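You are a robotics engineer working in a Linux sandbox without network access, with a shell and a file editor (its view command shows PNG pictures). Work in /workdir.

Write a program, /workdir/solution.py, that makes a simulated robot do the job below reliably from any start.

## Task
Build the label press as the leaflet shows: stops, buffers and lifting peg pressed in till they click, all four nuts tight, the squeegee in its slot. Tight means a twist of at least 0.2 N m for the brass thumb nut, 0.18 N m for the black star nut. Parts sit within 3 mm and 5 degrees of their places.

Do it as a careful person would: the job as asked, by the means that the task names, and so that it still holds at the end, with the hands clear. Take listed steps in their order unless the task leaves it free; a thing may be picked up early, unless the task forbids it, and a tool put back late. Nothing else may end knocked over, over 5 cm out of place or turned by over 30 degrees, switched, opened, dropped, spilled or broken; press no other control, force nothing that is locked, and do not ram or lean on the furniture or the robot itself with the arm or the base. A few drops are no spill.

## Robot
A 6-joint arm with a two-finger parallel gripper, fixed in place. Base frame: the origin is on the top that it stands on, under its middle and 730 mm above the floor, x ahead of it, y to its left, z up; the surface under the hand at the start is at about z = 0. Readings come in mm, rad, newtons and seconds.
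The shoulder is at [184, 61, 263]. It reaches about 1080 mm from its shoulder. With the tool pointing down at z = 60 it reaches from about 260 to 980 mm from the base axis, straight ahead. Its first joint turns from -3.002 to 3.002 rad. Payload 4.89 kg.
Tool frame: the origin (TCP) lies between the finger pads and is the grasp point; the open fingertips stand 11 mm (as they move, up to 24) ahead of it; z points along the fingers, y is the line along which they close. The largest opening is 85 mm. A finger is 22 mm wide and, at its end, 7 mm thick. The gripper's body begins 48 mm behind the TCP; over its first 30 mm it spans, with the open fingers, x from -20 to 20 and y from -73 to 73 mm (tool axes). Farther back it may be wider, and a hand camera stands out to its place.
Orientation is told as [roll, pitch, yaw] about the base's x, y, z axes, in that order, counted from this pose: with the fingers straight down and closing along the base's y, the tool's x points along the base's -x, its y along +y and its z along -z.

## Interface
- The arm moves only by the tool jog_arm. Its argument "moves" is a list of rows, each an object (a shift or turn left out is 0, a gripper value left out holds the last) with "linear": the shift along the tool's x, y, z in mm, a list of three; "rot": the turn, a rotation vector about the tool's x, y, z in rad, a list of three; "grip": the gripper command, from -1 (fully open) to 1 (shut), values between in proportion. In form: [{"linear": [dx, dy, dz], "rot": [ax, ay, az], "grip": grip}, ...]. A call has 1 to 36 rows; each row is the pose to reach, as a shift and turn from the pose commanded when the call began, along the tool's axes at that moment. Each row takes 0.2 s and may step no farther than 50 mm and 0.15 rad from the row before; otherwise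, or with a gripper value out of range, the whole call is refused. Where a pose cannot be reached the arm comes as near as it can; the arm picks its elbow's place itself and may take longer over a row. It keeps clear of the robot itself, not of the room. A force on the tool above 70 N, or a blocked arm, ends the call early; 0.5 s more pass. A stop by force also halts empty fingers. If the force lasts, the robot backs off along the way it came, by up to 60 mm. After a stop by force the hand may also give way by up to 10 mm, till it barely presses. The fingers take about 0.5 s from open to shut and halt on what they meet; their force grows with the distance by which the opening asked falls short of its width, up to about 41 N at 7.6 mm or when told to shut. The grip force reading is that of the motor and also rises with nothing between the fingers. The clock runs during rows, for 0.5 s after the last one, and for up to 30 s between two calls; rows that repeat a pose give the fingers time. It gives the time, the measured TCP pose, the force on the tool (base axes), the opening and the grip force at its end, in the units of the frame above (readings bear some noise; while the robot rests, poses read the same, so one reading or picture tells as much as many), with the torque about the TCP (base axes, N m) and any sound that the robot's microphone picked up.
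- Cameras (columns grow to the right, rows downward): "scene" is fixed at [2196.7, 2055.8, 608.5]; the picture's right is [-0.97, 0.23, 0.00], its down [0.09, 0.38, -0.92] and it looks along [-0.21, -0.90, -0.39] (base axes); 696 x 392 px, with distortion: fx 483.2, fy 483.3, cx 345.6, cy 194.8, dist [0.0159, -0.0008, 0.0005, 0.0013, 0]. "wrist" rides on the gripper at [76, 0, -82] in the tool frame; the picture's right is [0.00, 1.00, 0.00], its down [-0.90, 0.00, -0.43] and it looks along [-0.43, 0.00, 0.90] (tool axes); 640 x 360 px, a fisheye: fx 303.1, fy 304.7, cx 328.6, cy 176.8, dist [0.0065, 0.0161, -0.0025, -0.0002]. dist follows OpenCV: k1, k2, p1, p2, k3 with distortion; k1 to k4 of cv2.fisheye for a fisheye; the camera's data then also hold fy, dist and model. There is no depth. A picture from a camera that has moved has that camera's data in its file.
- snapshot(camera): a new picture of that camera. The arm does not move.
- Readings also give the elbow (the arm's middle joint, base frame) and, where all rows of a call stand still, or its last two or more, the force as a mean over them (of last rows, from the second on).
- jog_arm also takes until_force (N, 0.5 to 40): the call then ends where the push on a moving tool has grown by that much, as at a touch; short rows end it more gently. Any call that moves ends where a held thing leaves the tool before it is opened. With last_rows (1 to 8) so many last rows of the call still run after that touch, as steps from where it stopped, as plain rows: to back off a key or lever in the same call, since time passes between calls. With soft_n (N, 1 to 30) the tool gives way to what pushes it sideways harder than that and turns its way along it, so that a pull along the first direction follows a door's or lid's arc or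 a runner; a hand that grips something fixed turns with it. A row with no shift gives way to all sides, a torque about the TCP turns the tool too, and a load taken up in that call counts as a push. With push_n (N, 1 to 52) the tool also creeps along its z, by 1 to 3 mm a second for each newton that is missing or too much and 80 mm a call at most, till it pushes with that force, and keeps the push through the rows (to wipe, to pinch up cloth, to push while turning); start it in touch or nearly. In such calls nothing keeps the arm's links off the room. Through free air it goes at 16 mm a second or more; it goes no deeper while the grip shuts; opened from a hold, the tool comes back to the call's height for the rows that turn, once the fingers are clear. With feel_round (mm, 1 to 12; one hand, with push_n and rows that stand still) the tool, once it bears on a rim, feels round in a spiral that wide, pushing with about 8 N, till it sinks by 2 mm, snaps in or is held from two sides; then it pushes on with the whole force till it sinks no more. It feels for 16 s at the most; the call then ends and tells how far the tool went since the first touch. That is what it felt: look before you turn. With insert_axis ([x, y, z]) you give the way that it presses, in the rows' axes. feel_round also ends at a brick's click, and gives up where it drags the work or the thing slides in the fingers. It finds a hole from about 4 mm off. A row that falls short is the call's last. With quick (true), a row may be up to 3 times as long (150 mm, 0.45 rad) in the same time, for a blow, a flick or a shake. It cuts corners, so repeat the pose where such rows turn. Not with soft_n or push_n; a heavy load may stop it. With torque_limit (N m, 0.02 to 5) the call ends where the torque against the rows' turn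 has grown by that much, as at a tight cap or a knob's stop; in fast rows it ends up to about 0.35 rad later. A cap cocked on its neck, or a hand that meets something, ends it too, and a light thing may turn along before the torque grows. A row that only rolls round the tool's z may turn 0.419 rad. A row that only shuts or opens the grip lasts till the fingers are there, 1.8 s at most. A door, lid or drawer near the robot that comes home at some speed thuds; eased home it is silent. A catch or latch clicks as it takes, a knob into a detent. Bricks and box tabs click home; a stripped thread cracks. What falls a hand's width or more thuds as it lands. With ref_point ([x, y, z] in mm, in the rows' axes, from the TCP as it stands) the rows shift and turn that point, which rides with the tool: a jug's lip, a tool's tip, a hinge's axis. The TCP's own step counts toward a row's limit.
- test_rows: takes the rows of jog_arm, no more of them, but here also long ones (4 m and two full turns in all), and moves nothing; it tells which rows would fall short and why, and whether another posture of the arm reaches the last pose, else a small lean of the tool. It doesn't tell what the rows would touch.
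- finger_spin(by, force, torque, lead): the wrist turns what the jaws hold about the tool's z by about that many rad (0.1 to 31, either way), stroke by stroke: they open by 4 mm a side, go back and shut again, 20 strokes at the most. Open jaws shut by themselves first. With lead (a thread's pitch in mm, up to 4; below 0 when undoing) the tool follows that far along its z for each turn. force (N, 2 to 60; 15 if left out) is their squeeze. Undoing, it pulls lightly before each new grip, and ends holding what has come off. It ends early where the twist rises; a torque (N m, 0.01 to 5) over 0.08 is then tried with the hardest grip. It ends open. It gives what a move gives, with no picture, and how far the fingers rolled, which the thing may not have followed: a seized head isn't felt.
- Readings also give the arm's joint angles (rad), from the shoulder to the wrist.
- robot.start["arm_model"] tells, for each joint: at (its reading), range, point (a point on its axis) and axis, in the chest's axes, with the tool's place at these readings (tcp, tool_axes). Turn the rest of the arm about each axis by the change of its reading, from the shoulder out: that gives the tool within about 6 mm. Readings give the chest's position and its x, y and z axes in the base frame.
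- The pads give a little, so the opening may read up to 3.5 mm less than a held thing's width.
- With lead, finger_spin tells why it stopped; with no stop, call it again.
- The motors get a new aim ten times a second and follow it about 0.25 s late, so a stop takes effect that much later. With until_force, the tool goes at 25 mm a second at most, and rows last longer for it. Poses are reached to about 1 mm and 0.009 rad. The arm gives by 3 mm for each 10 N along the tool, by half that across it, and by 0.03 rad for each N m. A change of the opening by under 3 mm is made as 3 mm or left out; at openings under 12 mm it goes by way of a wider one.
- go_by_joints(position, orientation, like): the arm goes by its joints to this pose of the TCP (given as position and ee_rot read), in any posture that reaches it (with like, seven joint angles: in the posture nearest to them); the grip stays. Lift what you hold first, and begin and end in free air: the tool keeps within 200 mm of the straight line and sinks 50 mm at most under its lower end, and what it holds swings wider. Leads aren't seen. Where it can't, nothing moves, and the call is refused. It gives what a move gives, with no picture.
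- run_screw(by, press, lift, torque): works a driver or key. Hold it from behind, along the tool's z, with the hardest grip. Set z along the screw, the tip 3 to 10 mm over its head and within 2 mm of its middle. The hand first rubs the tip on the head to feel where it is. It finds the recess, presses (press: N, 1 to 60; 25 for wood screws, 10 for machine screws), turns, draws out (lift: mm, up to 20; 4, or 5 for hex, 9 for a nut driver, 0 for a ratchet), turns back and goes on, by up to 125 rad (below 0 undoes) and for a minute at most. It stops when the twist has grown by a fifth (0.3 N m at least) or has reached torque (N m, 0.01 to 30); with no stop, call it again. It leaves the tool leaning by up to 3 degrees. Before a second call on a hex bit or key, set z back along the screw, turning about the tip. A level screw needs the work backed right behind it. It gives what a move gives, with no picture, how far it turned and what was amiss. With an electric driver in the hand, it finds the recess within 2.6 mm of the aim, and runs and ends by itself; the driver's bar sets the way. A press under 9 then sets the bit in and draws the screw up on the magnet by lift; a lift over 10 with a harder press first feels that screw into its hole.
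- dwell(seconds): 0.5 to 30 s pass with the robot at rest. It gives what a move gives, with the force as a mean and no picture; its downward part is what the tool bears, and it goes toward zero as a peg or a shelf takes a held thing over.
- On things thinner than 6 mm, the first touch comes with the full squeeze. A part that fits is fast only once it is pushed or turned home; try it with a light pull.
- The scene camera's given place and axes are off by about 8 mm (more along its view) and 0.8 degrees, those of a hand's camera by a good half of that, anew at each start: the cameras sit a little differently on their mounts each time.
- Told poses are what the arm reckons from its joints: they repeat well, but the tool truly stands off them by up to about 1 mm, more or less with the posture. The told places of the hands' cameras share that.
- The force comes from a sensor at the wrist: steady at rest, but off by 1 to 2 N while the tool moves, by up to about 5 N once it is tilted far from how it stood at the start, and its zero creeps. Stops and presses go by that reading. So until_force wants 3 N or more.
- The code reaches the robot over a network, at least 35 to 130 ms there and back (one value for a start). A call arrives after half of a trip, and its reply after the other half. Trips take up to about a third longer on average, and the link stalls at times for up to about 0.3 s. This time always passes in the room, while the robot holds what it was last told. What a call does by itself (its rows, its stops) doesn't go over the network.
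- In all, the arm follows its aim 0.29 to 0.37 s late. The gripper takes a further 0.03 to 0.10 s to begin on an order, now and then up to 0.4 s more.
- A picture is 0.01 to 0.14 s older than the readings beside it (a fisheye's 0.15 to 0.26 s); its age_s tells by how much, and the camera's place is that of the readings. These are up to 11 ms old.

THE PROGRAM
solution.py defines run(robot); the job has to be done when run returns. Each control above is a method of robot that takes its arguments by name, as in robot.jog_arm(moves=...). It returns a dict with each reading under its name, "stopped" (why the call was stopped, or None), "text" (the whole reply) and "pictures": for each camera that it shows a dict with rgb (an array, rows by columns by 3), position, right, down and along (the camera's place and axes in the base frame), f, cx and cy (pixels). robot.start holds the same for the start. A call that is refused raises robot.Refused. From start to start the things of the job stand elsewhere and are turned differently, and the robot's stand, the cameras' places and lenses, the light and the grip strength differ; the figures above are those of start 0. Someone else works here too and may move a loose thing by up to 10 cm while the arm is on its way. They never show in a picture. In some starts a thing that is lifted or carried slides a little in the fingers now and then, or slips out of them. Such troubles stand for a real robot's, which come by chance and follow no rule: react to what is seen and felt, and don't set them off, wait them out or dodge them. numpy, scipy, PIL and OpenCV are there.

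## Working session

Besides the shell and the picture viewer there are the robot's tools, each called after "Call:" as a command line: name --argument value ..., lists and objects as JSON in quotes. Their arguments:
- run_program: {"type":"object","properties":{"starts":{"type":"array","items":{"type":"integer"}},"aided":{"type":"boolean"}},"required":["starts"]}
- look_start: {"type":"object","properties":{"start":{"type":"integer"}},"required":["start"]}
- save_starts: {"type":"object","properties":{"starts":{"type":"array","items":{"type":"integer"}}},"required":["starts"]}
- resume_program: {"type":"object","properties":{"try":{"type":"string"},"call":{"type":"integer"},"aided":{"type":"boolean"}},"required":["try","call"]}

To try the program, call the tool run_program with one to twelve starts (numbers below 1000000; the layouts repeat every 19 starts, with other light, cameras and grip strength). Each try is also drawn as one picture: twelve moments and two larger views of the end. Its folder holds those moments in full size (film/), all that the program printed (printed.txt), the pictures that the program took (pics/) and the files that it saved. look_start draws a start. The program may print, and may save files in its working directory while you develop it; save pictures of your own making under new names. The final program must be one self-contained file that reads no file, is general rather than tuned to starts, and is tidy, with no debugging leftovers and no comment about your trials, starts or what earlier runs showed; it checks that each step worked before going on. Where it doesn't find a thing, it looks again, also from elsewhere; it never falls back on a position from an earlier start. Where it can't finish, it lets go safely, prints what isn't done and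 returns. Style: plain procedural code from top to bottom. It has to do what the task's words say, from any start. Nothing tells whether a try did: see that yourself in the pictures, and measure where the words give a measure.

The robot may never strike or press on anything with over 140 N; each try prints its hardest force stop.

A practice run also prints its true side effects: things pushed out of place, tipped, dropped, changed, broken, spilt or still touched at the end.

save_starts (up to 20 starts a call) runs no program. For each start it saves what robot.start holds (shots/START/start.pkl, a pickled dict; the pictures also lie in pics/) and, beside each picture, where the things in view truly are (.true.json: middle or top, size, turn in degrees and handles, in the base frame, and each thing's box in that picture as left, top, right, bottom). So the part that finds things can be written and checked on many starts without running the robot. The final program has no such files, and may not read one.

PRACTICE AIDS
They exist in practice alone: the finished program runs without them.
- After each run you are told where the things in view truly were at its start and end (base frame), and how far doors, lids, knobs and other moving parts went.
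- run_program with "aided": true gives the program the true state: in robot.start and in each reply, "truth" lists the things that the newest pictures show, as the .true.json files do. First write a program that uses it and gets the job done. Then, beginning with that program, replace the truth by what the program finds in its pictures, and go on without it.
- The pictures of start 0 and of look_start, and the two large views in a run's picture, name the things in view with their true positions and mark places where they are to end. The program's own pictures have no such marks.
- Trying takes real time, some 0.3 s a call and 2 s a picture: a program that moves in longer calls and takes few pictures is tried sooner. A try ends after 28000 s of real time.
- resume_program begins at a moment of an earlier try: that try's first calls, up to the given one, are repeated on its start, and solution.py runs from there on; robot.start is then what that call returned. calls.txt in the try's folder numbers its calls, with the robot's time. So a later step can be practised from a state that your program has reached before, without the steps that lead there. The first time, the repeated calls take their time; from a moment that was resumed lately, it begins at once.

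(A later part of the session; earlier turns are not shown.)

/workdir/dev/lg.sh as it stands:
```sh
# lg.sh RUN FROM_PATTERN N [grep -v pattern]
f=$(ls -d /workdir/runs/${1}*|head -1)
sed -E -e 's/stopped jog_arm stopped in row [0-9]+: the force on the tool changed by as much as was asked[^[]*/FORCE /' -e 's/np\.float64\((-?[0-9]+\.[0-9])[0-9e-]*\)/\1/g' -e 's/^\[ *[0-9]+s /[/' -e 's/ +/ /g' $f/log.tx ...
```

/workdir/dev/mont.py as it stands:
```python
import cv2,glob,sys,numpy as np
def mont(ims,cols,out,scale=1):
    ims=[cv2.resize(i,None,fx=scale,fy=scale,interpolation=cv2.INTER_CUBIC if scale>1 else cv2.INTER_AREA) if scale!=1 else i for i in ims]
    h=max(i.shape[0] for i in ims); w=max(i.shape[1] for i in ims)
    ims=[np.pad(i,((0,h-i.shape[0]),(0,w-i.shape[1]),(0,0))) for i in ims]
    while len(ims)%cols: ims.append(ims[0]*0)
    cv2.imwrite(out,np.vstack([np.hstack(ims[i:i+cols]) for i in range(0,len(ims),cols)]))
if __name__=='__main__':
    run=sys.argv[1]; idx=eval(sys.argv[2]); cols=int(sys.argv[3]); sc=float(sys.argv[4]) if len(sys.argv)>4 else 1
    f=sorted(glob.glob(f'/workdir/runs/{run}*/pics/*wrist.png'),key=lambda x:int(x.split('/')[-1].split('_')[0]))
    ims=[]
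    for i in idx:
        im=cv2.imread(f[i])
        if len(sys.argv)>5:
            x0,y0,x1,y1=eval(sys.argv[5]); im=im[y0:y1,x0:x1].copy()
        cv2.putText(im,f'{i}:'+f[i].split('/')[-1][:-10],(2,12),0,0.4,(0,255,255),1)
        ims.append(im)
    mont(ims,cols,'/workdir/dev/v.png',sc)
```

```bash
cd /workdir; cat src/g_world.py src/c_eye.py; cat dev/pics.py; ls runs/034_start71 | head -40; ls runs/034_start71/pics | head -5
```

```text
from f_move import *
# ---------------------------------------------------------------- looking round

BENCH = np.array([430.0, -400]), np.array([330.0, 600])
LARGE = ('hinge bar', 'screen', 'strip', 'squeegee')
SMALL = tuple(kind for kind in PARTS if kind not in LARGE)


def loose(*kinds):
    return [thing for thing in things(*kinds) if not thing.get('built')]


def press_so_far():
    return [thing for thing in state['things'] if thing.get('built')]


def forget(gone):
    state['things'] = [thing for thing in state['things'] if not any(thing is other for other in gone)]


def look_over(centre, reach, height, yaw=0.0):
    """Views that show each point of an area from two places or more."""
    rows, columns = np.maximum(np.round(2 * np.array(reach) / height / (0.62, 0.8)), (1, 2))
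    views = []
    for i in np.arange(1, 2 * rows, 2) / rows - 1:
        for j in (np.arange(1, 2 * columns, 2) / columns - 1)[::-1 if len(views) // columns % 2 else 1]:
            x = centre[0] + i * reach[0]
            eye = x, centre[1] + j * max(reach[1], 110), height
            views.append(look_from(eye, (x, centre[1] + 0.7 * j * reach[1], 20), yaw))
    return views


def renew_parts(views, centre, reach, kinds):
    """Replace what is known of the loose parts in an area by what the views show; gives the parts found."""
    forget([thing for thing in loose(*kinds) if all(np.abs(middle(thing)[:2] - centre) < np.subtract(reach, 12))])
    wanted = {kind: PARTS[kind][0] - len(things(kind)) for kind in kinds}
    found = find_parts(views, wanted, centre, reach, state['things'])
    state['things'] += found
    return found


def renew_board(views, name, centre, reach):
    known = things(name)
    forget(known)
    board = best(known + [find_fixture(views, name, centre, reach, scenery())])
    if board['score'] > 0.35:
        state['things'].append(board)


def fit_together(views, group, fitted, T, slack):
    """Move a group of things as one, by the edges of some of them; tells whether they are where they were."""
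    others = near(scenery(*fitted), T[:3, 3], 250)
    found, share = fit(views, moved(shape_of(*fitted), inv(T)), T, slack, others, (6, 4, 2.5, 1.5))
    note('   refit', group[0]['kind'], (inv(T) @ found)[:3, 3], turn_of(inv(T) @ found) * 1000, share)  # dev
    for thing in group if share > 0.4 else ():
        thing['pose'] = found @ inv(T) @ thing['pose']
    return share > 0.4


def refit(views, group):
    """Correct the poses of the press or a board; what turns with the hinge has some play of its own."""
    T, hinged = group[0]['pose'], [thing for thing in group if thing['kind'] in HINGED]
    fixed = [thing for thing in group if thing['kind'] not in HINGED]
    is_there = fit_together(views, group, fixed, flat(*T[:2, 3], 0, yaw_of(T)), (4, 4, 0.4, 0.002, 0.002, 0.03))
    if is_there and hinged:
        fit_together(views, hinged, hinged, group[0]['pose'] @ flat(-64, 0, 0), (0.4, 2, 0.02, 1e-4, 1e-4, 0.008))
    return is_there


def check_fixture(group):
    """Look where the press or a board stands, and find it again if it has been moved."""
    were = [thing['pose'] for thing in group]
    views = look_over(were[0][:2, 3], (150, 150), 330)
    if refit(views, group):
        return
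    for found in (find_fixture(views, group[0]['kind'], were[0][:2, 3], (320, 320)).get('pose', were[0]), were[0]):
        for thing, was in zip(group, were):
            thing['pose'] = found @ inv(were[0]) @ was
        if refit(views, group):
            return


def search(kind, spot, views=()):
    """Look for the parts of a kind round a spot and then farther and farther out, till none is missing."""
    kinds = [other for other in PARTS if PARTS[other][1] == PARTS[kind][1]]
    span = span_of(kind)
    tiles = sorted(apply(state['table'], grid((-120, 90), np.arange(-480, 481, 240), [0]))[:, :2], key=lambda tile: size(tile - spot[:2]))
    for centre, reach in [(spot[:2], span + 45), (spot[:2], span + 150)] + [(tile, span + 140) for tile in tiles]:
        views = views or look_over(centre, (reach, reach), np.clip(2.3 * reach, 175, 250 + 0.6 * span))
        found, views = renew_parts(views, centre, (reach, reach), kinds), ()
        note('   search', kind, centre, reach, [describe(thing) for thing in found])  # dev
        if len(things(kind)) == PARTS[kind][0]:
            return


def find_base(views):
    """Find the base, and calibrate the camera on it from all round."""
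    base = find_fixture(views, 'base', *BENCH)
    if base['score'] < 0.2:
        base = find_fixture(look_over(*BENCH, 400), 'base', *BENCH)
    if base['score'] < 0.2:
        raise Mishap('the base is not to be seen')
    centre = base['pose'][:3, 3]
    stands = ((0, 0, 260, 0), (90, 0, 270, 0), (0, -90, 260, -1.6), (0, 70, 280, -1.6), (-50, 0, 300, -3),
              (90, 0, 260, -3), (0, 60, 280, 1.2))
    close = [look_from(centre + stand[:3], centre, stand[3]) for stand in stands]
    T, share = fit(views + close, SHAPES['base'], base['pose'], LEVEL, reaches=(14, 10, 7, 5, 3, 2, 1.5), calibrate=True)
    note('base', T[:3, 3], yaw_of(T), share, state['mount_error'][:3, 3], turn_of(state['mount_error']) * 1000)  # dev
    state['record'] += close  # dev
    if share < 0.5:
        raise Mishap('the base could not be measured')
    return dict(base, pose=T, built=True)


def survey():
    """Find the leaflet, the base, the two boards and the parts on them."""
    go(shifted(tool(), (390 - tool()[2, 3]) * Z), rest=0)
    overview = []
    for eye, point in [((400, y, 480), (400, y, 0)) for y in (-750, -420, -90)] + [((480, -420, 480), (200, -420, 60))]:
        go(aimed(np.array(eye, float), np.array(point, float), 0))
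        overview.append(look())
    state['record'] = list(overview)  # dev
    balance_white(overview)
    state['things'] = [find_leaflet(overview)]
    state['things'] = [find_base(overview), find_leaflet(overview)]
    renew_parts(overview, *BENCH, ['screen'])
    for name in ('fittings board', 'screen board'):
        renew_board(overview, name, *BENCH)
    state['table'] = find_table(overview, things('base', 'fittings board', 'screen board'))
    for name, kinds, offset, reach, height in (('fittings board', SMALL, 300, (195, 185), 240),
                                               ('screen board', LARGE, -300, (250, 280), 270)):
        centre = apply(state['table'], (0, offset, 0))[:2]
        views = look_over(centre, reach, height)
        state['record'] += views  # dev
        renew_board(views, name, centre, (280, 280))
        renew_parts(views, centre, np.add(reach, 20), kinds)
    for kind in PARTS:
        if len(things(kind)) < PARTS[kind][0]:
            search(kind, apply(state['table'], (0, 300 if kind in SMALL else -300, 0)))
    for thing in state['things']: note(describe(thing))  # dev
from b_kinds import *
# ---------------------------------------------------------------- camera

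MOUNT = pose((76.5, 0, -82.5), (0, -0.4467, 0)) @ flat(0, 0, 0, np.pi / 2)


def make_view(picture, tool_pose, gap):
    told = np.eye(4)
    told[:3, :3] = Rotation.from_matrix(np.c_[picture['right'], picture['down'], picture['along']]).as_matrix()
    told[:3, 3] = picture['position']
    return {'rgb': picture['rgb'].astype(np.float32), 'told': told, 'tool': tool_pose,
            'fingers': moved(finger_shape(gap) + HAND_BODY[:1], tool_pose),
            'lens': (picture['f'], picture['fy'], picture['cx'], picture['cy'], picture['dist'])}


def camera(view):
    return view['told'] @ state['mount_error']


def bend(k, angle):
    square = angle * angle
    return 1 + square * (k[0] + square * (k[1] + square * (k[2] + square * k[3])))


def to_pixels(view, q):
    """The pixels of points given in the camera's frame."""
    fx, fy, cx, cy, k = view['lens']
    r = np.hypot(q[..., 0], q[..., 1]) + 1e-9
    angle = np.arctan2(r, q[..., 2])
    scale = angle * bend(k, angle) / r
    return np.stack([fx * scale * q[..., 0] + cx, fy * scale * q[..., 1] + cy], -1)


def project(view, points):
    return to_pixels(view, apply(inv(camera(view)), points))


def sight_lines(view, pixels):
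    fx, fy, cx, cy, k = view['lens']
    x, y = (pixels[..., 0] - cx) / fx, (pixels[..., 1] - cy) / fy
    angle = r = np.hypot(x, y) + 1e-9
    for _ in range(6):
        angle = r / bend(k, angle)
    return np.stack([np.sin(angle) * x / r, np.sin(angle) * y / r, np.cos(angle)], -1) @ camera(view)[:3, :3].T


def on_level(view, pixels, z):
    """The points at height z that these pixels show."""
    eye, lines = camera(view)[:3, 3], sight_lines(view, np.asarray(pixels, float))
    return eye + lines * (z - eye[2]) / np.minimum(lines[..., 2:], -1e-3)


def sample(image, pixels, how=cv2.INTER_LINEAR):
    return cv2.remap(image, pixels.astype(np.float32), None, how, borderMode=cv2.BORDER_REPLICATE)


def in_picture(view, pixels):
    rows, columns = view['rgb'].shape[:2]
    u, v = pixels[..., 0], pixels[..., 1]
    return (u > 4) & (u < columns - 5) & (v > 4) & (v < rows - 5) & (size(pixels - view['lens'][2:4]) < 320)


# ---------------------------------------------------------------- measuring by edges

def solid_edges(solid, eye, pitch):
    """Points along a solid's edges, each with the edge's direction and the normals of the two faces at it."""
    sort, place, half = solid
    eye = apply(inv(place), eye)

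    def along(length):
        count = int(np.clip(2 * length / pitch, 2, 40))
        return (2 * np.arange(1, count + 1) / (count + 1) - 1) * length

    rows = []
    if 'box' in sort:
        for a, b, c in ((X, Y, Z), (Y, Z, X), (Z, X, Y)):
            t, i, j = grid(along(half @ a), (-1, 1), (-1, 1)).T[..., None]
            rows.append((t * a + (i * b + j * c) * half, a + 0 * t, i * b, j * c))
    else:
        count = int(np.clip(2 * np.pi * half[0] / pitch, 20, 48))
        angle, end = grid(np.arange(count) * 2 * np.pi / count, (-1, 1)).T[..., None]
        out = np.cos(angle) * X + np.sin(angle) * Y
        rows.append(((out + end * Z) * half, np.cross(Z, out), end * Z, out if 'rod' in sort else end * Z))
        if 'rod' in sort and size(eye[:2]) > 2 * half[0]:
            toward, cosine = unit(eye * (1, 1, 0)), half[0] / size(eye[:2])
            t, side = grid(along(half[2]), (-1, 1)).T[..., None]
            out = cosine * toward + side * np.sqrt(1 - cosine ** 2) * np.cross(Z, toward)
            rows.append((out * half + t * Z, Z + 0 * t, out + 0.2 * toward, out - 0.2 * toward))
    points, ways, first, second = (np.concatenate(column) for column in zip(*rows))
    toward = unit(eye - points)
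    faces = np.sort([(first * toward).sum(1), (second * toward).sum(1)], 0)
    keep = (faces[1] > 0) & ((faces[0] < 0) | (faces[0] > 0.08))
    if sort in ROUNDING:  # Only its outline shows.
        keep &= faces[0] < 0
        out = unit(np.cross(ways, toward))
        out *= np.sign(dot(out, first + second))[:, None]
        points = points + ROUNDING[sort] * (dot(first, second) < 0.5)[:, None] * (out - first - second)
    return apply(place, points[keep]), ways[keep] @ place[:3, :3].T


def visible_edges(view, shape, T, others=()):
    """The points on a shape's edges that a view shows, their pixels, the edges' normals there, and their worth."""
    eye = camera(view)[:3, 3]
    shape = moved(shape, T)
    rows = [solid_edges(solid, eye, size(eye - T[:3, 3]) / 90) for solid in shape]
    points, ways = (np.concatenate(column) for column in zip(*rows))
    owner = np.repeat(np.arange(len(shape)), [len(row[0]) for row in rows])
    pixels = project(view, points)
    steps = project(view, points + 0.5 * ways) - pixels
    keep = in_picture(view, pixels) & (size(steps) > 0.12)
    points, pixels, steps, owner = points[keep], pixels[keep], steps[keep], owner[keep]
    is_hole = np.array([solid[0] == 'hole' for solid in shape])
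    toward = unit(eye - points)
    covers = blocked(shape, points + 1.5 * toward * is_hole[owner, None], eye, 0.3)
    covers[owner, np.arange(len(owner))] = False
    keep = ~covers[~is_hole].any(0) & ~blocked(view['fingers'], points, eye, 1.2).any(0)
    if others:
        keep &= ~blocked(solids(others), points + 2.5 * toward, eye, 0.6).any(0)
    worth = 1 / np.sqrt(np.bincount(owner[keep]) + 10)[owner[keep]]
    return apply(inv(T), points[keep]), pixels[keep], unit(steps[keep, ::-1] * (1, -1)), worth


def find_edges(view, pixels, normals, reach):
    """For each pixel, the offset along its normal to the likeliest edge, and that edge's strength."""
    steps = np.arange(-reach - 2, reach + 2.01, 0.5)
    across = normals[:, None, ::-1] * (1, -1)
    line = pixels[:, None] + steps[:, None] * normals[:, None]
    profile = sum(sample(view['rgb'], line + side * across, cv2.INTER_CUBIC) for side in (-1, 0, 1)) / 3
    slope = size(profile[:, 3:] + profile[:, 2:-1] - profile[:, 1:-2] - profile[:, :-3]) / 2
    steps = steps[1:-4] + 0.75
    left, middle, right = slope[:, :-2], slope[:, 1:-1], slope[:, 2:]
    score = np.where((middle >= left) & (middle > right), np.sqrt(middle) * np.exp(-(steps / reach) ** 2), 0)
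    at = np.arange(len(score)), score.argmax(1)
    between = 0.5 * (left[at] - right[at]) / np.minimum(left[at] - 2 * middle[at] + right[at], -1e-6)
    return steps[at[1]] + 0.5 * np.clip(between, -1, 1), np.where(score[at] > 0, middle[at], 0)


def fit(views, shape, T, slack, others=(), reaches=(4, 2.5, 1.5), axes=np.eye(3), calibrate=False):
    """Move a shape till its edges lie on those in the views; gives its pose and the share of edges found.

    The slack tells how far it may shift along and turn about each of the axes. With calibrate, the camera's seat
    on its mount is corrected too."""
    first, to_axes = T, np.eye(12)
    to_axes[:3, :3] = to_axes[3:6, 3:6] = axes.T @ T[:3, :3]
    stiffness = to_axes.T / np.square(np.r_[slack, [10] * 3 + [0.015] * 3 if calibrate else [1e-6] * 6]) @ to_axes
    for reach in reaches:
        rows, misses, worths, total = [], [], [], 0
        for view in views:
            points, pixels, normals, worth = visible_edges(view, shape, T, others)
            if len(points) == 0:
                continue
            miss, strength = find_edges(view, pixels, normals, reach)
            seen = inv(camera(view)) @ T
            q = apply(seen, points)
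            pull = np.stack([((to_pixels(view, q + 0.01 * e) - pixels) * normals).sum(1) * 100 for e in (X, Y, Z)], 1)
            own = pull @ seen[:3, :3]
            rows.append(np.c_[own, np.cross(points, own), -pull, -np.cross(q, pull)][strength > 7])
            misses.append(miss[strength > 7])
            worths.append(worth[strength > 7])
            total += worth.sum()
        if total < 2.5:
            return first, 0.0
        J, miss = np.concatenate(rows), np.concatenate(misses)
        gone = inv(first) @ T
        gone, step = np.r_[gone[:3, 3], turn_of(gone), np.zeros(6)], np.zeros(12)
        for width in (0.8, 0.6, 0.45, 0.3, 0.25, 0.25):
            weighted = J.T / (1 + ((miss - J @ step) / (width * reach)) ** 2) ** 2
            step = np.linalg.solve(weighted @ J + stiffness, weighted @ miss - stiffness @ gone)
        T = T @ pose(step[:3], step[3:6])
        if calibrate:
            state['mount_error'] = state['mount_error'] @ pose(step[6:9], step[9:])
    return T, float(np.concatenate(worths) @ (np.abs(miss - J @ step) < 0.8) / total)
import cv2,glob,sys
sys.path.insert(0,'/workdir/dev')
from mont import mont
# pics.py "[(run,p),...]" cols scale [crop]
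ims=[]
for run,p in eval(sys.argv[1]):
    f=sorted(glob.glob(f'/workdir/runs/{run}*/pics/*wrist.png'),key=lambda x:int(x.split('/')[-1].split('_')[0]))
    im=cv2.imread(f[p])
    if len(sys.argv)>4: x0,y0,x1,y1=eval(sys.argv[4]); im=im[y0:y1,x0:x1].copy()
    im=cv2.resize(im,None,fx=float(sys.argv[3]),fy=float(sys.argv[3]),interpolation=cv2.INTER_CUBIC)
    cv2.putText(im,f'{run} {p}',(2,12),0,0.4,(0,255,255),1); ims.append(im)
mont(ims,int(sys.argv[2]),'/workdir/dev/v.png')
calls.txt
film
film.png
log.txt
pics
printed.txt
solution.py
state_0.pkl
state_1.pkl
state_10.pkl
state_11.pkl
state_12.pkl
state_13.pkl
state_14.pkl
state_15.pkl
state_16.pkl
state_17.pkl
state_18.pkl
state_19.pkl
state_2.pkl
state_3.pkl
state_4.pkl
state_5.pkl
state_6.pkl
state_7.pkl
state_8.pkl
state_9.pkl
000_scene.json
000_scene.png
000_wrist.json
000_wrist.png
003_wrist.json
```

```bash
cd /workdir; cat src/d_find.py
```

```text
from c_eye import *
# ---------------------------------------------------------------- finding by colour

# For each colour: its hue and the spread of that in degrees, and the saturations at which it begins and ends.
HUES = {'red': (-2, 13, 0.42, 2), 'orange': (21, 12, 0.53, 2), 'tan': (26, 9, 0.45, 0.66), 'brown': (25, 22, 0.18, 0.5),
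        'yellow': (52, 18, 0.25, 4), 'green': (158, 35, 0.13, 2), 'blue': (220, 22, 0.33, 2),
        'purple': (270, 30, 0.2, 2), 'coloured': (0, 400, 0.1, 2)}
LEVEL = np.array([20, 20, 0.01, 1e-4, 1e-4, 0.2])
FREE = np.array([6, 6, 6, 0.15, 0.15, 0.15])
SURE = 0.32


def ramp(value, zero, one):
    return np.clip((value - zero) / (one - zero), 0, 1)


def balance_white(views):
    """Take the table top, which fills most of an overview, as grey."""
    rgb = np.concatenate([view['rgb'][:200:4, ::4].reshape(-1, 3) for view in views])
    rgb = rgb[(np.ptp(rgb, axis=1) < 0.22 * rgb.max(1)) & (rgb.min(1) > 50) & (rgb.max(1) < 235)]
    state['white'] = np.median(rgb / rgb.mean(1, keepdims=True), 0)


def likeness(view, colour):
    """For each pixel, from 0 to 1, how much it is of a colour."""
    if 'hsv' not in view:
        rgb = cv2.GaussianBlur(view['rgb'], (0, 0), 0.7) / state['white'] / np.median(view['rgb'])
        view['hsv'] = cv2.split(cv2.cvtColor(rgb.astype(np.float32), cv2.COLOR_RGB2HSV))
    if colour not in view:
        hue, saturation, value = view['hsv']
        if colour == 'dark':
            view[colour] = ramp(value, 1.05, 0.7) * ramp(saturation * (value + 0.15), 0.17, 0.09)
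        elif colour == 'light':
            view[colour] = ramp(value, 0.4, 2.0) * ramp(saturation, 0.28, 0.16)
        else:
            centre, spread, least, most = HUES[colour]
            if colour == 'yellow':
                saturation = saturation * (1 + 2 * ramp(value, 1.8, 2.3))  # Brass turns pale where it gleams.
            view[colour] = ramp(np.abs((hue - centre + 180) % 360 - 180), spread, 0.6 * spread)
            view[colour] *= ramp(np.minimum(saturation - least, most - saturation), -0.05, 0.05)
            if colour == 'tan':
                view[colour] *= ramp(value, 0.3, 0.9)
    return view[colour]


def blank(image, view, shape, margin):
    """Clear the pixels of an image at which a view shows a shape."""
    for solid in solids(shape):
        outline = cv2.convexHull(project(view, hull(solid)).astype(np.int32))
        cv2.fillConvexPoly(image, outline, 0)
        cv2.polylines(image, [outline], True, 0, margin)


def seen_at(view, points):
    """The pixels of points, and for each a weight that is high where the view is free, near and steep."""
    if 'free' not in view:
        rows, columns = view['rgb'].shape[:2]
        view['free'] = in_picture(view, grid(range(rows), range(columns))[:, ::-1]).reshape(rows, -1).astype(np.float32)
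        blank(view['free'], view, view['fingers'], 9)
    pixels, lines = project(view, points).astype(np.float32), camera(view)[:3, 3] - points
    return pixels, sample(view['free'], pixels) * lines[..., 2] ** 4 / (lines * lines).sum(-1) ** 3 * 1e6


def colour_at(views, sights, colour):
    total = sum(sample(likeness(view, colour), pixels) * weight for view, (pixels, weight) in zip(views, sights))
    return (total / (sum(weight for _, weight in sights) + 1e-3)).astype(np.float32)


def marks(kind):
    return MARKS.get(kind) or (PARTS[kind][1], solids(SHAPES[kind]), [s for s in SHAPES[kind] if s[0] == 'hole'])


def outline_from_above(kind, rest, pitch):
    """A pattern that is positive where a thing shows its colour and negative round it, and the height of that top."""
    _, marked, bare = marks(kind)
    marked, bare = moved(marked, rest), [solid for solid in moved(bare, rest) if abs(solid[1][2, 2]) > 0.7]
    rim = max(4.0, 3 * pitch)
    count = int((size(corners(marked)[:, :2]).max() + rim) / pitch) + 1
    steps = (np.arange(-3 * count - 1, 3 * count + 2)) * pitch / 3
    points = grid(steps, steps, [-100])
    inside = blocked(marked, points, 1e5 * Z).any(0)
    if bare:
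        inside &= ~blocked(bare, points, 1e5 * Z).any(0)
    inside = inside.reshape(len(steps), -1)
    around = ~inside & (cv2.distanceTransform(np.uint8(~inside), cv2.DIST_L2, 3) * pitch / 3 < rim)
    pattern = cv2.resize(np.float32(inside / inside.mean() - around / around.mean()), None, None, 1 / 3, 1 / 3, cv2.INTER_AREA)
    z = hull(marked[0])[:, 2]
    return pattern / pattern.size, z[z >= z.mean() - 0.1].mean()


def guesses(views, kind, centre, reach, levels, count, known, plans):
    """The poses round a point at which the colours best suit a kind of thing, each with its contrast."""
    span = size(corners(marks(kind)[1])[:, :2]).max()
    pitch = 1.5 if span < 70 else 2.5 if span < 120 else 5.0
    xs, ys = (np.arange(-r, r + 1, pitch) + c for c, r in zip(centre, np.add(reach, 0.0)))
    found = []

    def clear(plan, points):
        cv2.fillConvexPoly(plan, cv2.convexHull(np.int32((points[:, 1::-1] - (ys[0], xs[0])) / pitch + 0.5)), 0)

    for rest in rests(kind):
        pattern, top = outline_from_above(kind, rest, pitch)
        turns = 1 if kind in ROUND and abs(rest[2, 2]) > 0.9 else int(np.clip(span / pitch / 2, 4, 16)) * 4
        half = np.abs(pattern - pattern[::-1, ::-1]).sum() < 0.05 and turns > 1
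        yaws = np.arange(turns // 2 if half else turns) * 2 * np.pi / turns
        peak, choice = np.zeros((len(xs), len(ys))), np.zeros((len(xs), len(ys), 2))
        for level in levels[:2] if kind == 'squeegee' else levels:
            key = pitch, round((level + top) / 4) * 4
            if key not in plans:
                plans[key] = [seen_at(view, grid(xs, ys, key[1:]).reshape(len(xs), -1, 3)) for view in views]
            plan = colour_at(views, plans[key], marks(kind)[0])
            for points in map(hull, solids(known)):
                if points[:, 2].min() - 4 < level + top < points[:, 2].max() + 3:
                    clear(plan, points)
            for yaw in yaws if plan.max() > 0.25 else ():
                turn = cv2.getRotationMatrix2D(((len(pattern) - 1) / 2,) * 2, np.degrees(yaw), 1)
                contrast = cv2.filter2D(plan, -1, cv2.warpAffine(pattern, turn, pattern.shape))
                choice[contrast > peak] = level, yaw
                peak = np.maximum(peak, contrast)
        peak[peak < cv2.dilate(peak, np.ones((7, 7)))] = 0
        for _ in range(count):
            i, j = np.unravel_index(peak.argmax(), peak.shape)
            if peak[i, j] < 0.15:
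                break
            level, yaw = choice[i, j]
            T = flat(xs[i], ys[j], level, yaw) @ rest
            points = corners(moved(SHAPES[kind], T))
            pivot = points.min(0) + points.max(0)
            one_sided = kind in PEGS + ('screen', 'hinge bar') and turns > 1 or kind not in PARTS
            found += [(U, peak[i, j]) for U in (T, flat(*pivot[:2], 0, np.pi) @ T)[:1 + one_sided]]
            clear(peak, points)
    return found


def find_fixture(views, kind, centre, reach, others=()):
    """The base or one of the boards, as a thing with a pose and a score."""
    found, plans = [], {}
    for left_out in ((), others) if others else ((),):
        for T, contrast in guesses(views, kind, centre, reach, (0,), 3, left_out, plans):
            for quarter in (0, np.pi / 2):
                U, share = fit(views, SHAPES[kind], T @ flat(0, 0, 0, quarter), LEVEL, others, (14, 9, 6, 4, 2.5, 2))
                found.append({'kind': kind, 'pose': U, 'score': share * min(contrast / 0.3, 1)})
    return max(found, key=lambda thing: thing['score'], default={'score': 0})


def find_leaflet(views):
    """The leaflet, by its three rows of five drawings."""
    columns = np.arange(-160, 161, 80)
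    drawn = grid([0], np.r_[columns - 20, columns + 20], (40, 127, 215))
    blank = np.r_[grid([0], columns - 14, (3, 168, 257, 285)), grid([0], (-206, 206), (40, 127, 215))]
    places = grid(np.arange(60, 400, 7), np.arange(-800, 0, 9), np.arange(-0.5, 0.5, 0.05))
    scores = []
    for part in np.array_split(places, 8):
        x, y, z = apply(LEAFLET_LEAN, np.r_[drawn, blank]).T
        cos, sin = np.cos(part[:, 2:]), np.sin(part[:, 2:])
        points = np.stack([part[:, :1] + cos * x - sin * y, part[:, 1:2] + sin * x + cos * y, z + 0 * cos], -1)
        sights = [seen_at(view, points) for view in views]
        coloured, light = colour_at(views, sights, 'coloured'), colour_at(views, sights, 'light')
        scores.append(coloured[:, :len(drawn)].mean(1) + (light - coloured)[:, len(drawn):].mean(1))
    x, y, yaw = places[np.concatenate(scores).argmax()]
    T, share = fit(views, SHAPES['leaflet'], flat(x, y, 0, yaw), LEVEL, reaches=(10, 6, 4, 2.5))
    return {'kind': 'leaflet', 'pose': T, 'score': share}


def find_table(views, fixtures):
    """The pose of the table top, by its edges; the base and the boards stand in a row along its middle."""
    offsets = {'base': 0, 'fittings board': 300, 'screen board': -300}
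    spot = np.median([thing['pose'][:2, 3] - (0, offsets[thing['kind']]) for thing in fixtures], 0)
    return fit(views, TABLE, flat(*spot, 0), (30, 30, 0.01, 1e-4, 1e-4, 0.01), shape_of(*fixtures), (20, 14, 9, 6, 4, 2.5))[0]


def on_table(point, margin=0.0):
    return 'table' not in state or distances(moved(TABLE, state['table']), np.array([[*point[:2], -12.5]])).min() < -min(margin, 12)


def heights(shape, points):
    """The height of the highest surface of a shape, or of the table, over each point."""
    shape = solids(shape)
    if not shape:
        return np.zeros(len(points))
    tops = np.array([hull(solid)[:, 2].max() for solid in shape])
    return (blocked(shape, points * (1, 1, 0), points.mean(0) + 1e5 * Z) * tops[:, None]).max(0)


def judge(views, kind, T, slack, reaches, others, axes=np.eye(3)):
    """Fit a part to the views, and score it by its edges and by the step in colour across its outline."""
    T, share = fit(views, SHAPES[kind], T, slack, others, reaches, axes)
    colour, marked, _ = marks(kind)
    values, inside = [np.zeros(2)], [np.array([True, False])]
    for view in views:
        _, pixels, normals, _ = visible_edges(view, marked, T, others)
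        if len(pixels):
            probes, eye = np.r_[pixels + 2.5 * normals, pixels - 2.5 * normals], camera(view)[:3, 3]
            values.append(sample(likeness(view, colour), probes[None])[0])
            inside.append(blocked(moved(marked, T), eye + 2000 * sight_lines(view, probes), eye).any(0))
    values, inside = np.concatenate(values), np.concatenate(inside)
    contrast = max(values[inside].mean() - values[~inside].mean(), 0)
    return {'kind': kind, 'pose': T, 'score': share * np.sqrt(contrast), 'share': share, 'contrast': contrast}


def best(things):
    return max(things, key=lambda thing: thing['score'])


def nearest_views(views, point, count=4):
    weights = [seen_at(view, point[None, None])[1].item() for view in views]
    return [views[i] for i in np.argsort(weights)[::-1][:count] if weights[i] > 0]


def inside_of(kind, T):
    """Points spread through a part, from its middle out; a peg's shank is left out."""
    ends = corners(SHAPES[kind])
    return np.linspace(middle({'kind': kind, 'pose': T}), apply(T, ends[ends[:, 2] >= 0]), 9)[:-1].reshape(-1, 3)


def overlaps(thing, shape):
    return np.mean(distances(shape, inside_of(thing['kind'], thing['pose'])).min(0) < 0) > 0.12


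def weigh_up(views, kind, T, known):
    """Fit a part as resting squarely on each surface under it, and then as propped up at a slant."""
    points = inside_of(kind, T)
    views, others = nearest_views(views, points[0]), near(known, points[0], 160)
    reaches, slides = ((10, 7, 5, 3, 2, 1.5), (0, -8, 8)) if kind == 'squeegee' else ((5, 3, 2, 1.5), (0,))
    starts = [shifted(T, (*slide * T[:2, 0], level - bottom(kind, T)))
              for level in np.unique(heights(others, points).round())[:4] for slide in slides]
    found = max((judge(views, kind, start, LEVEL, reaches, others) for start in starts),
                key=lambda thing: thing['score'] - overlaps(thing, others) - 0.002 * thing['pose'][2, 3])
    if kind not in ROUND + ('squeegee',) or abs(T[2, 2]) < 0.9 or kind in PEGS and T[2, 2] > 0.9:
        slanted = judge(views, kind, found['pose'], FREE, (7, 5, 4, 3, 2, 1.5) if kind == 'strip' else (3, 2, 1.5), others)
        if slanted['score'] > found['score'] + 0.06:
            found = dict(slanted, score=slanted['score'] - 0.06)
    if kind in PEGS and T[2, 2] > 0.9:  # A peg stands upright only in a hole.
        holes = np.array([place[:2, 3] for sort, place, _ in known if sort == 'hole'])
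        odds = 1 if size(holes - found['pose'][:2, 3]).min() < 4.5 else 0.6
    else:
        odds = 1 if T[2, 2] > 0.9 or kind in PEGS and abs(T[2, 2]) < 0.1 else 0.85
    return dict(found, score=found['score'] * odds)


def find_parts(views, wanted, centre, reach, known):
    """The loose parts round a point, other than the known things; wanted tells how many of each kind are sought."""
    tops = heights(shape_of(*known), grid(*(np.arange(c - r, c + r, 12) for c, r in zip(centre, reach)), [0]))
    levels, taken, plans = np.unique(np.round(tops[tops < 50] / 9)) * 9, [], {}
    state['all'] = []  # dev
    for colour in ('purple', 'orange', 'blue', 'red', 'yellow', 'dark', 'light', 'tan'):
        kinds = [kind for kind in wanted if wanted[kind] > 0 and PARTS[kind][1] == colour]
        shape, count = shape_of(*known, *taken), sum(wanted[kind] for kind in kinds) + 3
        alike = [thing for thing in known + taken if thing['kind'] in PARTS and PARTS[thing['kind']][1] in (colour, 'orange')]
        for view in views if kinds else ():
            blank(likeness(view, colour), view, shape_of(*alike), 3)
        found = [weigh_up(views, kind, T, shape) for kind in kinds
                 for T, _ in guesses(views, kind, centre, reach, levels, count, shape, plans)]
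        state['all'] += found  # dev
        for thing in sorted(found, key=lambda thing: -thing['score']):
            left = wanted[thing['kind']] - sum(other['kind'] == thing['kind'] for other in taken)
            if thing['score'] > SURE and left and on_table(middle(thing)) and not overlaps(thing, shape_of(*known, *taken)):
                taken.append(thing)
    return taken
```

```bash
cd /workdir; python3 dev/pics.py "[('034_start71',p) for p in (88,90,91,99,101,102,114,116,117)]" 3 1.6 "(190,110,470,330)"
```

```text
(no output)
```

View /workdir/dev/v.png

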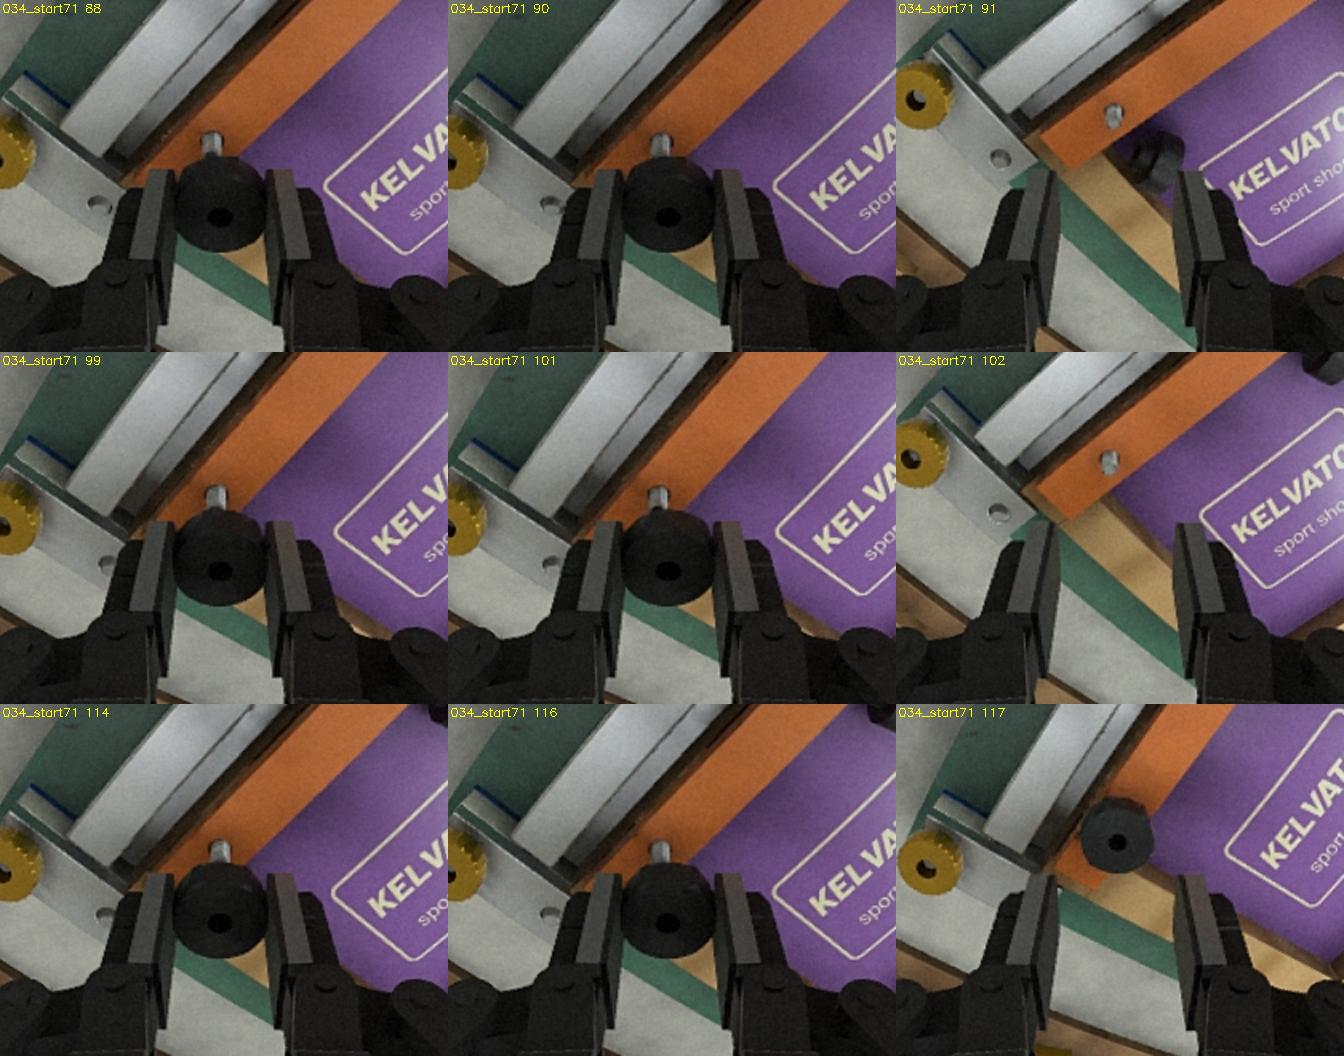

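```bash
cd /workdir; cat dev/w.py dev/mont.py; cat src/z_dev.py; cat build.py; cat dev/q22.py
```

```text
import sys,glob; sys.path.insert(0,'/workdir/dev')
import subprocess; subprocess.run('cd /workdir; python3 build.py lib',shell=True) if 'nobuild' not in sys.argv else None
from lib import *
from mont import mont
def load(n,pat='02[0-4]'):
    V,state['mount_error'],state['white'],state['things']=pickle.load(open(sorted(glob.glob(f'/workdir/runs/{pat}_start{n}/survey.pkl'))[-1],'rb')); return fat(V)
def overlay(view,items,scale=3,crop=None,others=(),pad=15):
    im=cv2.resize(np.clip(view['rgb'],0,255).astype(np.uint8)[:,:,::-1],None,fx=scale,fy=scale,interpolation=cv2.INTER_CUBIC).copy()
    allp=[np.zeros((0,2))]
    for shape,T in items:
        p,px,n,_=visible_edges(view,shape,T,others); allp.append(px)
        for q in px: cv2.circle(im,(int(round((q[0]+.5)*scale-.5)),int(round((q[1]+.5)*scale-.5))),1 if scale>2 else 0,(0,255,0),-1)
    if crop:
        a=np.concatenate(allp)
        if len(a)==0: return im[:10,:10]
        x0,y0=np.maximum(a.min(0)-pad,0).astype(int); x1,y1=(a.max(0)+pad).astype(int)
        im=im[y0*scale:y1*scale,x0*scale:x1*scale]
    return im
import json
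def run_view(run,p,gap=30):
    f=sorted(glob.glob(f'/workdir/runs/{run}*/pics/*wrist.png'),key=lambda x:int(x.split('/')[-1].split('_')[0]))[p]  # p as in the log: 0 is the start picture
    pic=json.load(open(f[:-3]+'json')); pic['rgb']=cv2.imread(f)[:,:,::-1]
    v=make_view(pic,np.eye(4),gap); return make_view(pic,v['told']@inv(MOUNT),gap)
def run_state(run,step):
    state.update(pickle.load(open(glob.glob(f'/workdir/runs/{run}*/state_{step}.pkl')[0],'rb')))
def world(n):
    V=load(n); state['mount_error'],state['things']=pickle.load(open(f'/workdir/dev/world_{n}.pkl','rb'))
    state['table']=find_table(V[:4],things('base','fittings board','screen board')); return V
import cv2,glob,sys,numpy as np
def mont(ims,cols,out,scale=1):
    ims=[cv2.resize(i,None,fx=scale,fy=scale,interpolation=cv2.INTER_CUBIC if scale>1 else cv2.INTER_AREA) if scale!=1 else i for i in ims]
    h=max(i.shape[0] for i in ims); w=max(i.shape[1] for i in ims)
    ims=[np.pad(i,((0,h-i.shape[0]),(0,w-i.shape[1]),(0,0))) for i in ims]
    while len(ims)%cols: ims.append(ims[0]*0)
    cv2.imwrite(out,np.vstack([np.hstack(ims[i:i+cols]) for i in range(0,len(ims),cols)]))
if __name__=='__main__':
    run=sys.argv[1]; idx=eval(sys.argv[2]); cols=int(sys.argv[3]); sc=float(sys.argv[4]) if len(sys.argv)>4 else 1
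    f=sorted(glob.glob(f'/workdir/runs/{run}*/pics/*wrist.png'),key=lambda x:int(x.split('/')[-1].split('_')[0]))
    ims=[]
    for i in idx:
        im=cv2.imread(f[i])
        if len(sys.argv)>5:
            x0,y0,x1,y1=eval(sys.argv[5]); im=im[y0:y1,x0:x1].copy()
        cv2.putText(im,f'{i}:'+f[i].split('/')[-1][:-10],(2,12),0,0.4,(0,255,255),1)
        ims.append(im)
    mont(ims,cols,'/workdir/dev/v.png',sc)
import builtins, pickle, time
np.set_printoptions(precision=2, suppress=True, linewidth=200)
T0 = time.time()
def note(*a):
    a = [round(float(x), 2) if isinstance(x, (float, np.floating)) else x for x in a]
    builtins.print(f"[{time.time()-T0:4.0f}s c{state.get('calls',0)} p{state.get('pics',0)}]", *a, file=open('log.txt', 'a') if 'robot' in state else None)
def describe(t):
    T = t['pose']
    return f"{t['kind']} {middle(t).round(1)} yaw {np.degrees(yaw_of(T)):.0f} tilt {np.degrees(np.arccos(np.clip(T[2,2],-1,1))):.0f} score {t['score']:.2f} sh {t.get('share',0):.2f}"
def slim(V): return [dict({k: v[k] for k in ('told', 'tool', 'fingers', 'lens')}, rgb=v['rgb'].astype(np.uint8)) for v in V]
def fat(V): return [dict(v, rgb=v['rgb'].astype(np.float32)) for v in V]
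def save(step):
    pickle.dump({k: state[k] for k in ('things', 'mount_error', 'white', 'table', 'calls', 'pics')}, open(f'state_{step}.pkl', 'wb'))
"""python3 build.py [final] [tail.py]: joins src/*.py into solution.py"""
import glob,re,sys
final='final' in sys.argv; out=[]
for f in sorted(glob.glob('/workdir/src/[a-y]_*.py'))+([] if final else ['/workdir/src/z_dev.py'])+[a for a in sys.argv[1:] if a.endswith('.py')]:
    L=[l for l in open(f).read().rstrip('\n').split('\n') if not re.match(r'from [a-z]_\w+ import \*',l) and not (final and l.endswith('# dev'))]
    out.append('\n'.join(L))
text='\n\n\n'.join(out)+'\n'
open('/workdir/dev/lib.py' if 'lib' in sys.argv else '/workdir/solution.py','w').write(text)
from w import *
data=pickle.load(open('held0.pkl','rb'))+pickle.load(open('held1.pkl','rb'))
for run,step,kind,me,wh,v,T,oth in data:
    state['mount_error'],state['white']=me,wh; v=fat([v])[0]; axes=v['tool'][:3,:3]
    a=judge([v],kind,T,(1,1,0.15,0.006,0.01,0.006),oth,(4,2.5,1.5),axes); b=judge([v],kind,T,(5,1,5,0.02,0.2,0.02),oth,(14,9,6,4,2.5,1.5),axes)
    if b['share']>a['share']+0.13 or a['share']<0.5:
        print(run,step,kind,f"{a['share']:.2f} {a['score']:.2f}",(axes.T@(a['pose']-T)[:3,3]).round(1),f"| {b['share']:.2f} {b['score']:.2f}",(axes.T@(b['pose']-T)[:3,3]).round(1),(axes.T@turn_of(b['pose']@inv(T))).round(2),flush=True)
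```

```bash
cd /workdir; for s in 72 73 74 75 83; do echo "== $s"; bash dev/lg.sh 034_start$s "STEP 14" 400 "FORCE \|press \|refit base" | grep "STEP\|fit_in\|stud felt\|spin \|MISHAP" | cut -c1-90 | awk '/fit_in/{printf "%s|", $0; next}{print ""; print}' | sed -E 's/\[c[0-9]+ p[0-9]+\] fit_in //g; s/ depth [^|]*\|/; /g' | grep -v '^$' | cut -c1-420; done
```

```text
== 72
[c363 p70] STEP 14 ('screen', 'hinge bar', (115, 0, 8))
0 (0, 0) left 1.33; 1 (0, 0) left 1.47; 
[c383 p74] STEP 15 ('strip', 'hinge bar', (31, 0, 26))
0 (0, 0) left 0.66; 
[c398 p77] STEP 16 ('star nut', 'hinge bar', (31, -45, 34))
[c410 p79] stud felt 1.6 [0.0, -0.3, 0.4]
0 (0, 0) left 9.62; 1 (0, 0) left 9.84; 2 [1. 0.] left 9.84; 3 [0.5 0.87] left 9.64; 4 [-0.5 0.87] left 9.64; 5 [-1. 0.] left 9.64; 6 [-0.5 -0.87] left 6.84; 
[c434 p81] spin -4.6 None
[c435 p81] spin -7.0 None
[c436 p81] stopped finger_spin the twist at the wrist rose to the torque asked for [376.5,
[c436 p81] spin -8.0 the twist at the wrist rose to the torque asked for
[c439 p82] STEP 17 ('star nut', 'hinge bar', (31, 45, 34))
[c451 p84] stud felt 1.19 [0.3, 0.0, 0.4]
0 (0, 0) left 6.3; 
[c456 p85] spin -4.0 None
[c457 p85] spin -6.9 None
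[c458 p85] stopped finger_spin the twist at the wrist rose to the torque asked for [378.3,
[c458 p85] spin -8.1 the twist at the wrist rose to the torque asked for
[c461 p86] STEP 18 ('lifting peg', 'screen', (84, 0, 18))
0 (0, 0) left 11.23; 1 (0, 0) left 10.04; 
[c493 p91] MISHAP the lifting peg is not where it was
[c514 p95] STEP 19 ('squeegee', 'base', (65, 107, 14.0))
[c524 p97] MISHAP the base is not where it was
[c548 p103] MISHAP the base is not where it was
0 (0, 0) left 0.93; 
== 73
[c444 p82] STEP 14 ('screen', 'hinge bar', (115, 0, 8))
0 (0, 0) left 0.09; 
[c459 p85] STEP 15 ('strip', 'hinge bar', (31, 0, 26))
0 (0, 0) left 0.94; 
[c475 p88] STEP 16 ('star nut', 'hinge bar', (31, -45, 34))
[c487 p90] stud felt 0.72 [-0.3, 0.0, 1.2]
0 (0, 0) left 5.96; 
[c492 p91] spin -3.1 None
[c493 p91] spin -6.5 None
[c494 p91] stopped finger_spin the twist at the wrist rose to the torque asked for [376.5,
[c494 p91] spin -7.4 the twist at the wrist rose to the torque asked for
[c497 p92] STEP 17 ('star nut', 'hinge bar', (31, 45, 34))
[c509 p94] stud felt 0.64 [0.9, -0.2, 1.5]
0 (0, 0) left 5.83; 
[c514 p95] spin -3.3 None
[c515 p95] spin -6.9 None
[c516 p95] stopped finger_spin the twist at the wrist rose to the torque asked for [376.9,
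[c516 p95] spin -7.3 the twist at the wrist rose to the torque asked for
[c519 p96] STEP 18 ('lifting peg', 'screen', (84, 0, 18))
0 (0, 0) left 6.98; 
[c542 p99] STEP 19 ('squeegee', 'base', (65, 107, 14.0))
0 (0, 0) left 13.95; 1 (0, 0) left -0.36; 
== 74
[c397 p76] STEP 14 ('screen', 'hinge bar', (115, 0, 8))
0 (0, 0) left -0.03; 
[c413 p79] STEP 15 ('strip', 'hinge bar', (31, 0, 26))
[c427 p81] MISHAP the strip is not where it was put
0 (0, 0) left 0.69; 
[c453 p88] STEP 16 ('star nut', 'hinge bar', (31, -45, 34))
[c457 p89] MISHAP the star nut is not where it was
[c479 p95] stud felt 0.75 [-1.1, -0.2, 0.4]
0 (0, 0) left 5.84; 
[c484 p96] spin -4.2 None
[c485 p96] spin -7.5 None
[c486 p96] stopped finger_spin the twist at the wrist rose to the torque asked for [327.9,
[c486 p96] spin -8.3 the twist at the wrist rose to the torque asked for
[c489 p97] STEP 17 ('star nut', 'hinge bar', (31, 45, 34))
[c501 p99] stud felt 0.82 [-1.0, 0.1, 0.5]
0 (0, 0) left 9.83; 1 (0, 0) left 10.04; 2 [1. 0.] left 9.84; 3 [0.5 0.87] left 9.64; 4 [-0.5 0.87] left 9.94; 5 [-1. 0.] left 10.04; 6 [-0.5 -0.87] left 9.94; 7 [ 0.5 -0.87] left 6.54; 
[c528 p101] spin -4.5 None
[c529 p101] spin -7.3 None
[c530 p101] stopped finger_spin the twist at the wrist rose to the torque asked for [328.7
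[c530 p101] spin -8.8 the twist at the wrist rose to the torque asked for
[c533 p102] STEP 18 ('lifting peg', 'screen', (84, 0, 18))
0 (0, 0) left 7.5; 
[c556 p105] STEP 19 ('squeegee', 'base', (65, 107, 14.0))
0 (0, 0) left 0.38; 
== 75
[c397 p78] STEP 14 ('screen', 'hinge bar', (115, 0, 8))
0 (0, 0) left 32.37; 1 (0, 0) left 0.17; 
[c417 p82] STEP 15 ('strip', 'hinge bar', (31, 0, 26))
0 (0, 0) left 1.06; 
[c432 p85] STEP 16 ('star nut', 'hinge bar', (31, -45, 34))
[c444 p87] stud felt 1.15 [-0.9, -0.7, 1.9]
0 (0, 0) left 9.92; 1 (0, 0) left 6.34; 
[c453 p89] spin -3.1 None
[c454 p89] spin -6.2 None
[c455 p89] stopped finger_spin the twist at the wrist rose to the torque asked for [377.7,
[c455 p89] spin -7.8 the twist at the wrist rose to the torque asked for
[c458 p90] STEP 17 ('star nut', 'hinge bar', (31, 45, 34))
[c470 p92] stud felt 0.21 [-0.3, -0.9, 1.0]
0 (0, 0) left 5.86; 
[c475 p93] spin -2.3 None
[c476 p93] spin -5.8 None
[c477 p93] stopped finger_spin the twist at the wrist rose to the torque asked for [377.9,
[c477 p93] spin -7.5 the twist at the wrist rose to the torque asked for
[c480 p94] STEP 18 ('lifting peg', 'screen', (84, 0, 18))
0 (0, 0) left 7.36; 
[c503 p97] STEP 19 ('squeegee', 'base', (65, 107, 14.0))
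0 (0, 0) left 0.71; 
== 83
[c434 p82] STEP 14 ('screen', 'hinge bar', (115, 0, 8))
0 (0, 0) left -0.36; 
[c449 p85] STEP 15 ('strip', 'hinge bar', (31, 0, 26))
0 (0, 0) left 0.71; 
[c464 p88] STEP 16 ('star nut', 'hinge bar', (31, -45, 34))
[c476 p90] stud felt 0.46 [-0.3, 0.7, 0.7]
0 (0, 0) left 6.11; 
[c481 p91] spin -3.1 None
[c482 p91] spin -5.6 None
[c483 p91] stopped finger_spin the twist at the wrist rose to the torque asked for [376.9,
[c483 p91] spin -6.1 the twist at the wrist rose to the torque asked for
[c486 p92] STEP 17 ('star nut', 'hinge bar', (31, 45, 34))
[c498 p94] stud felt 0.32 [-0.4, 0.8, 0.6]
0 (0, 0) left 7.13; 
[c503 p95] spin -4.5 None
[c504 p95] spin -6.3 None
[c505 p95] stopped finger_spin the twist at the wrist rose to the torque asked for [378.1,
[c505 p95] spin -7.7 the twist at the wrist rose to the torque asked for
[c508 p96] STEP 18 ('lifting peg', 'screen', (84, 0, 18))
0 (0, 0) left 6.33; 
[c546 p101] STEP 19 ('squeegee', 'base', (65, 107, 14.0))
0 (0, 0) left 0.17; 
```

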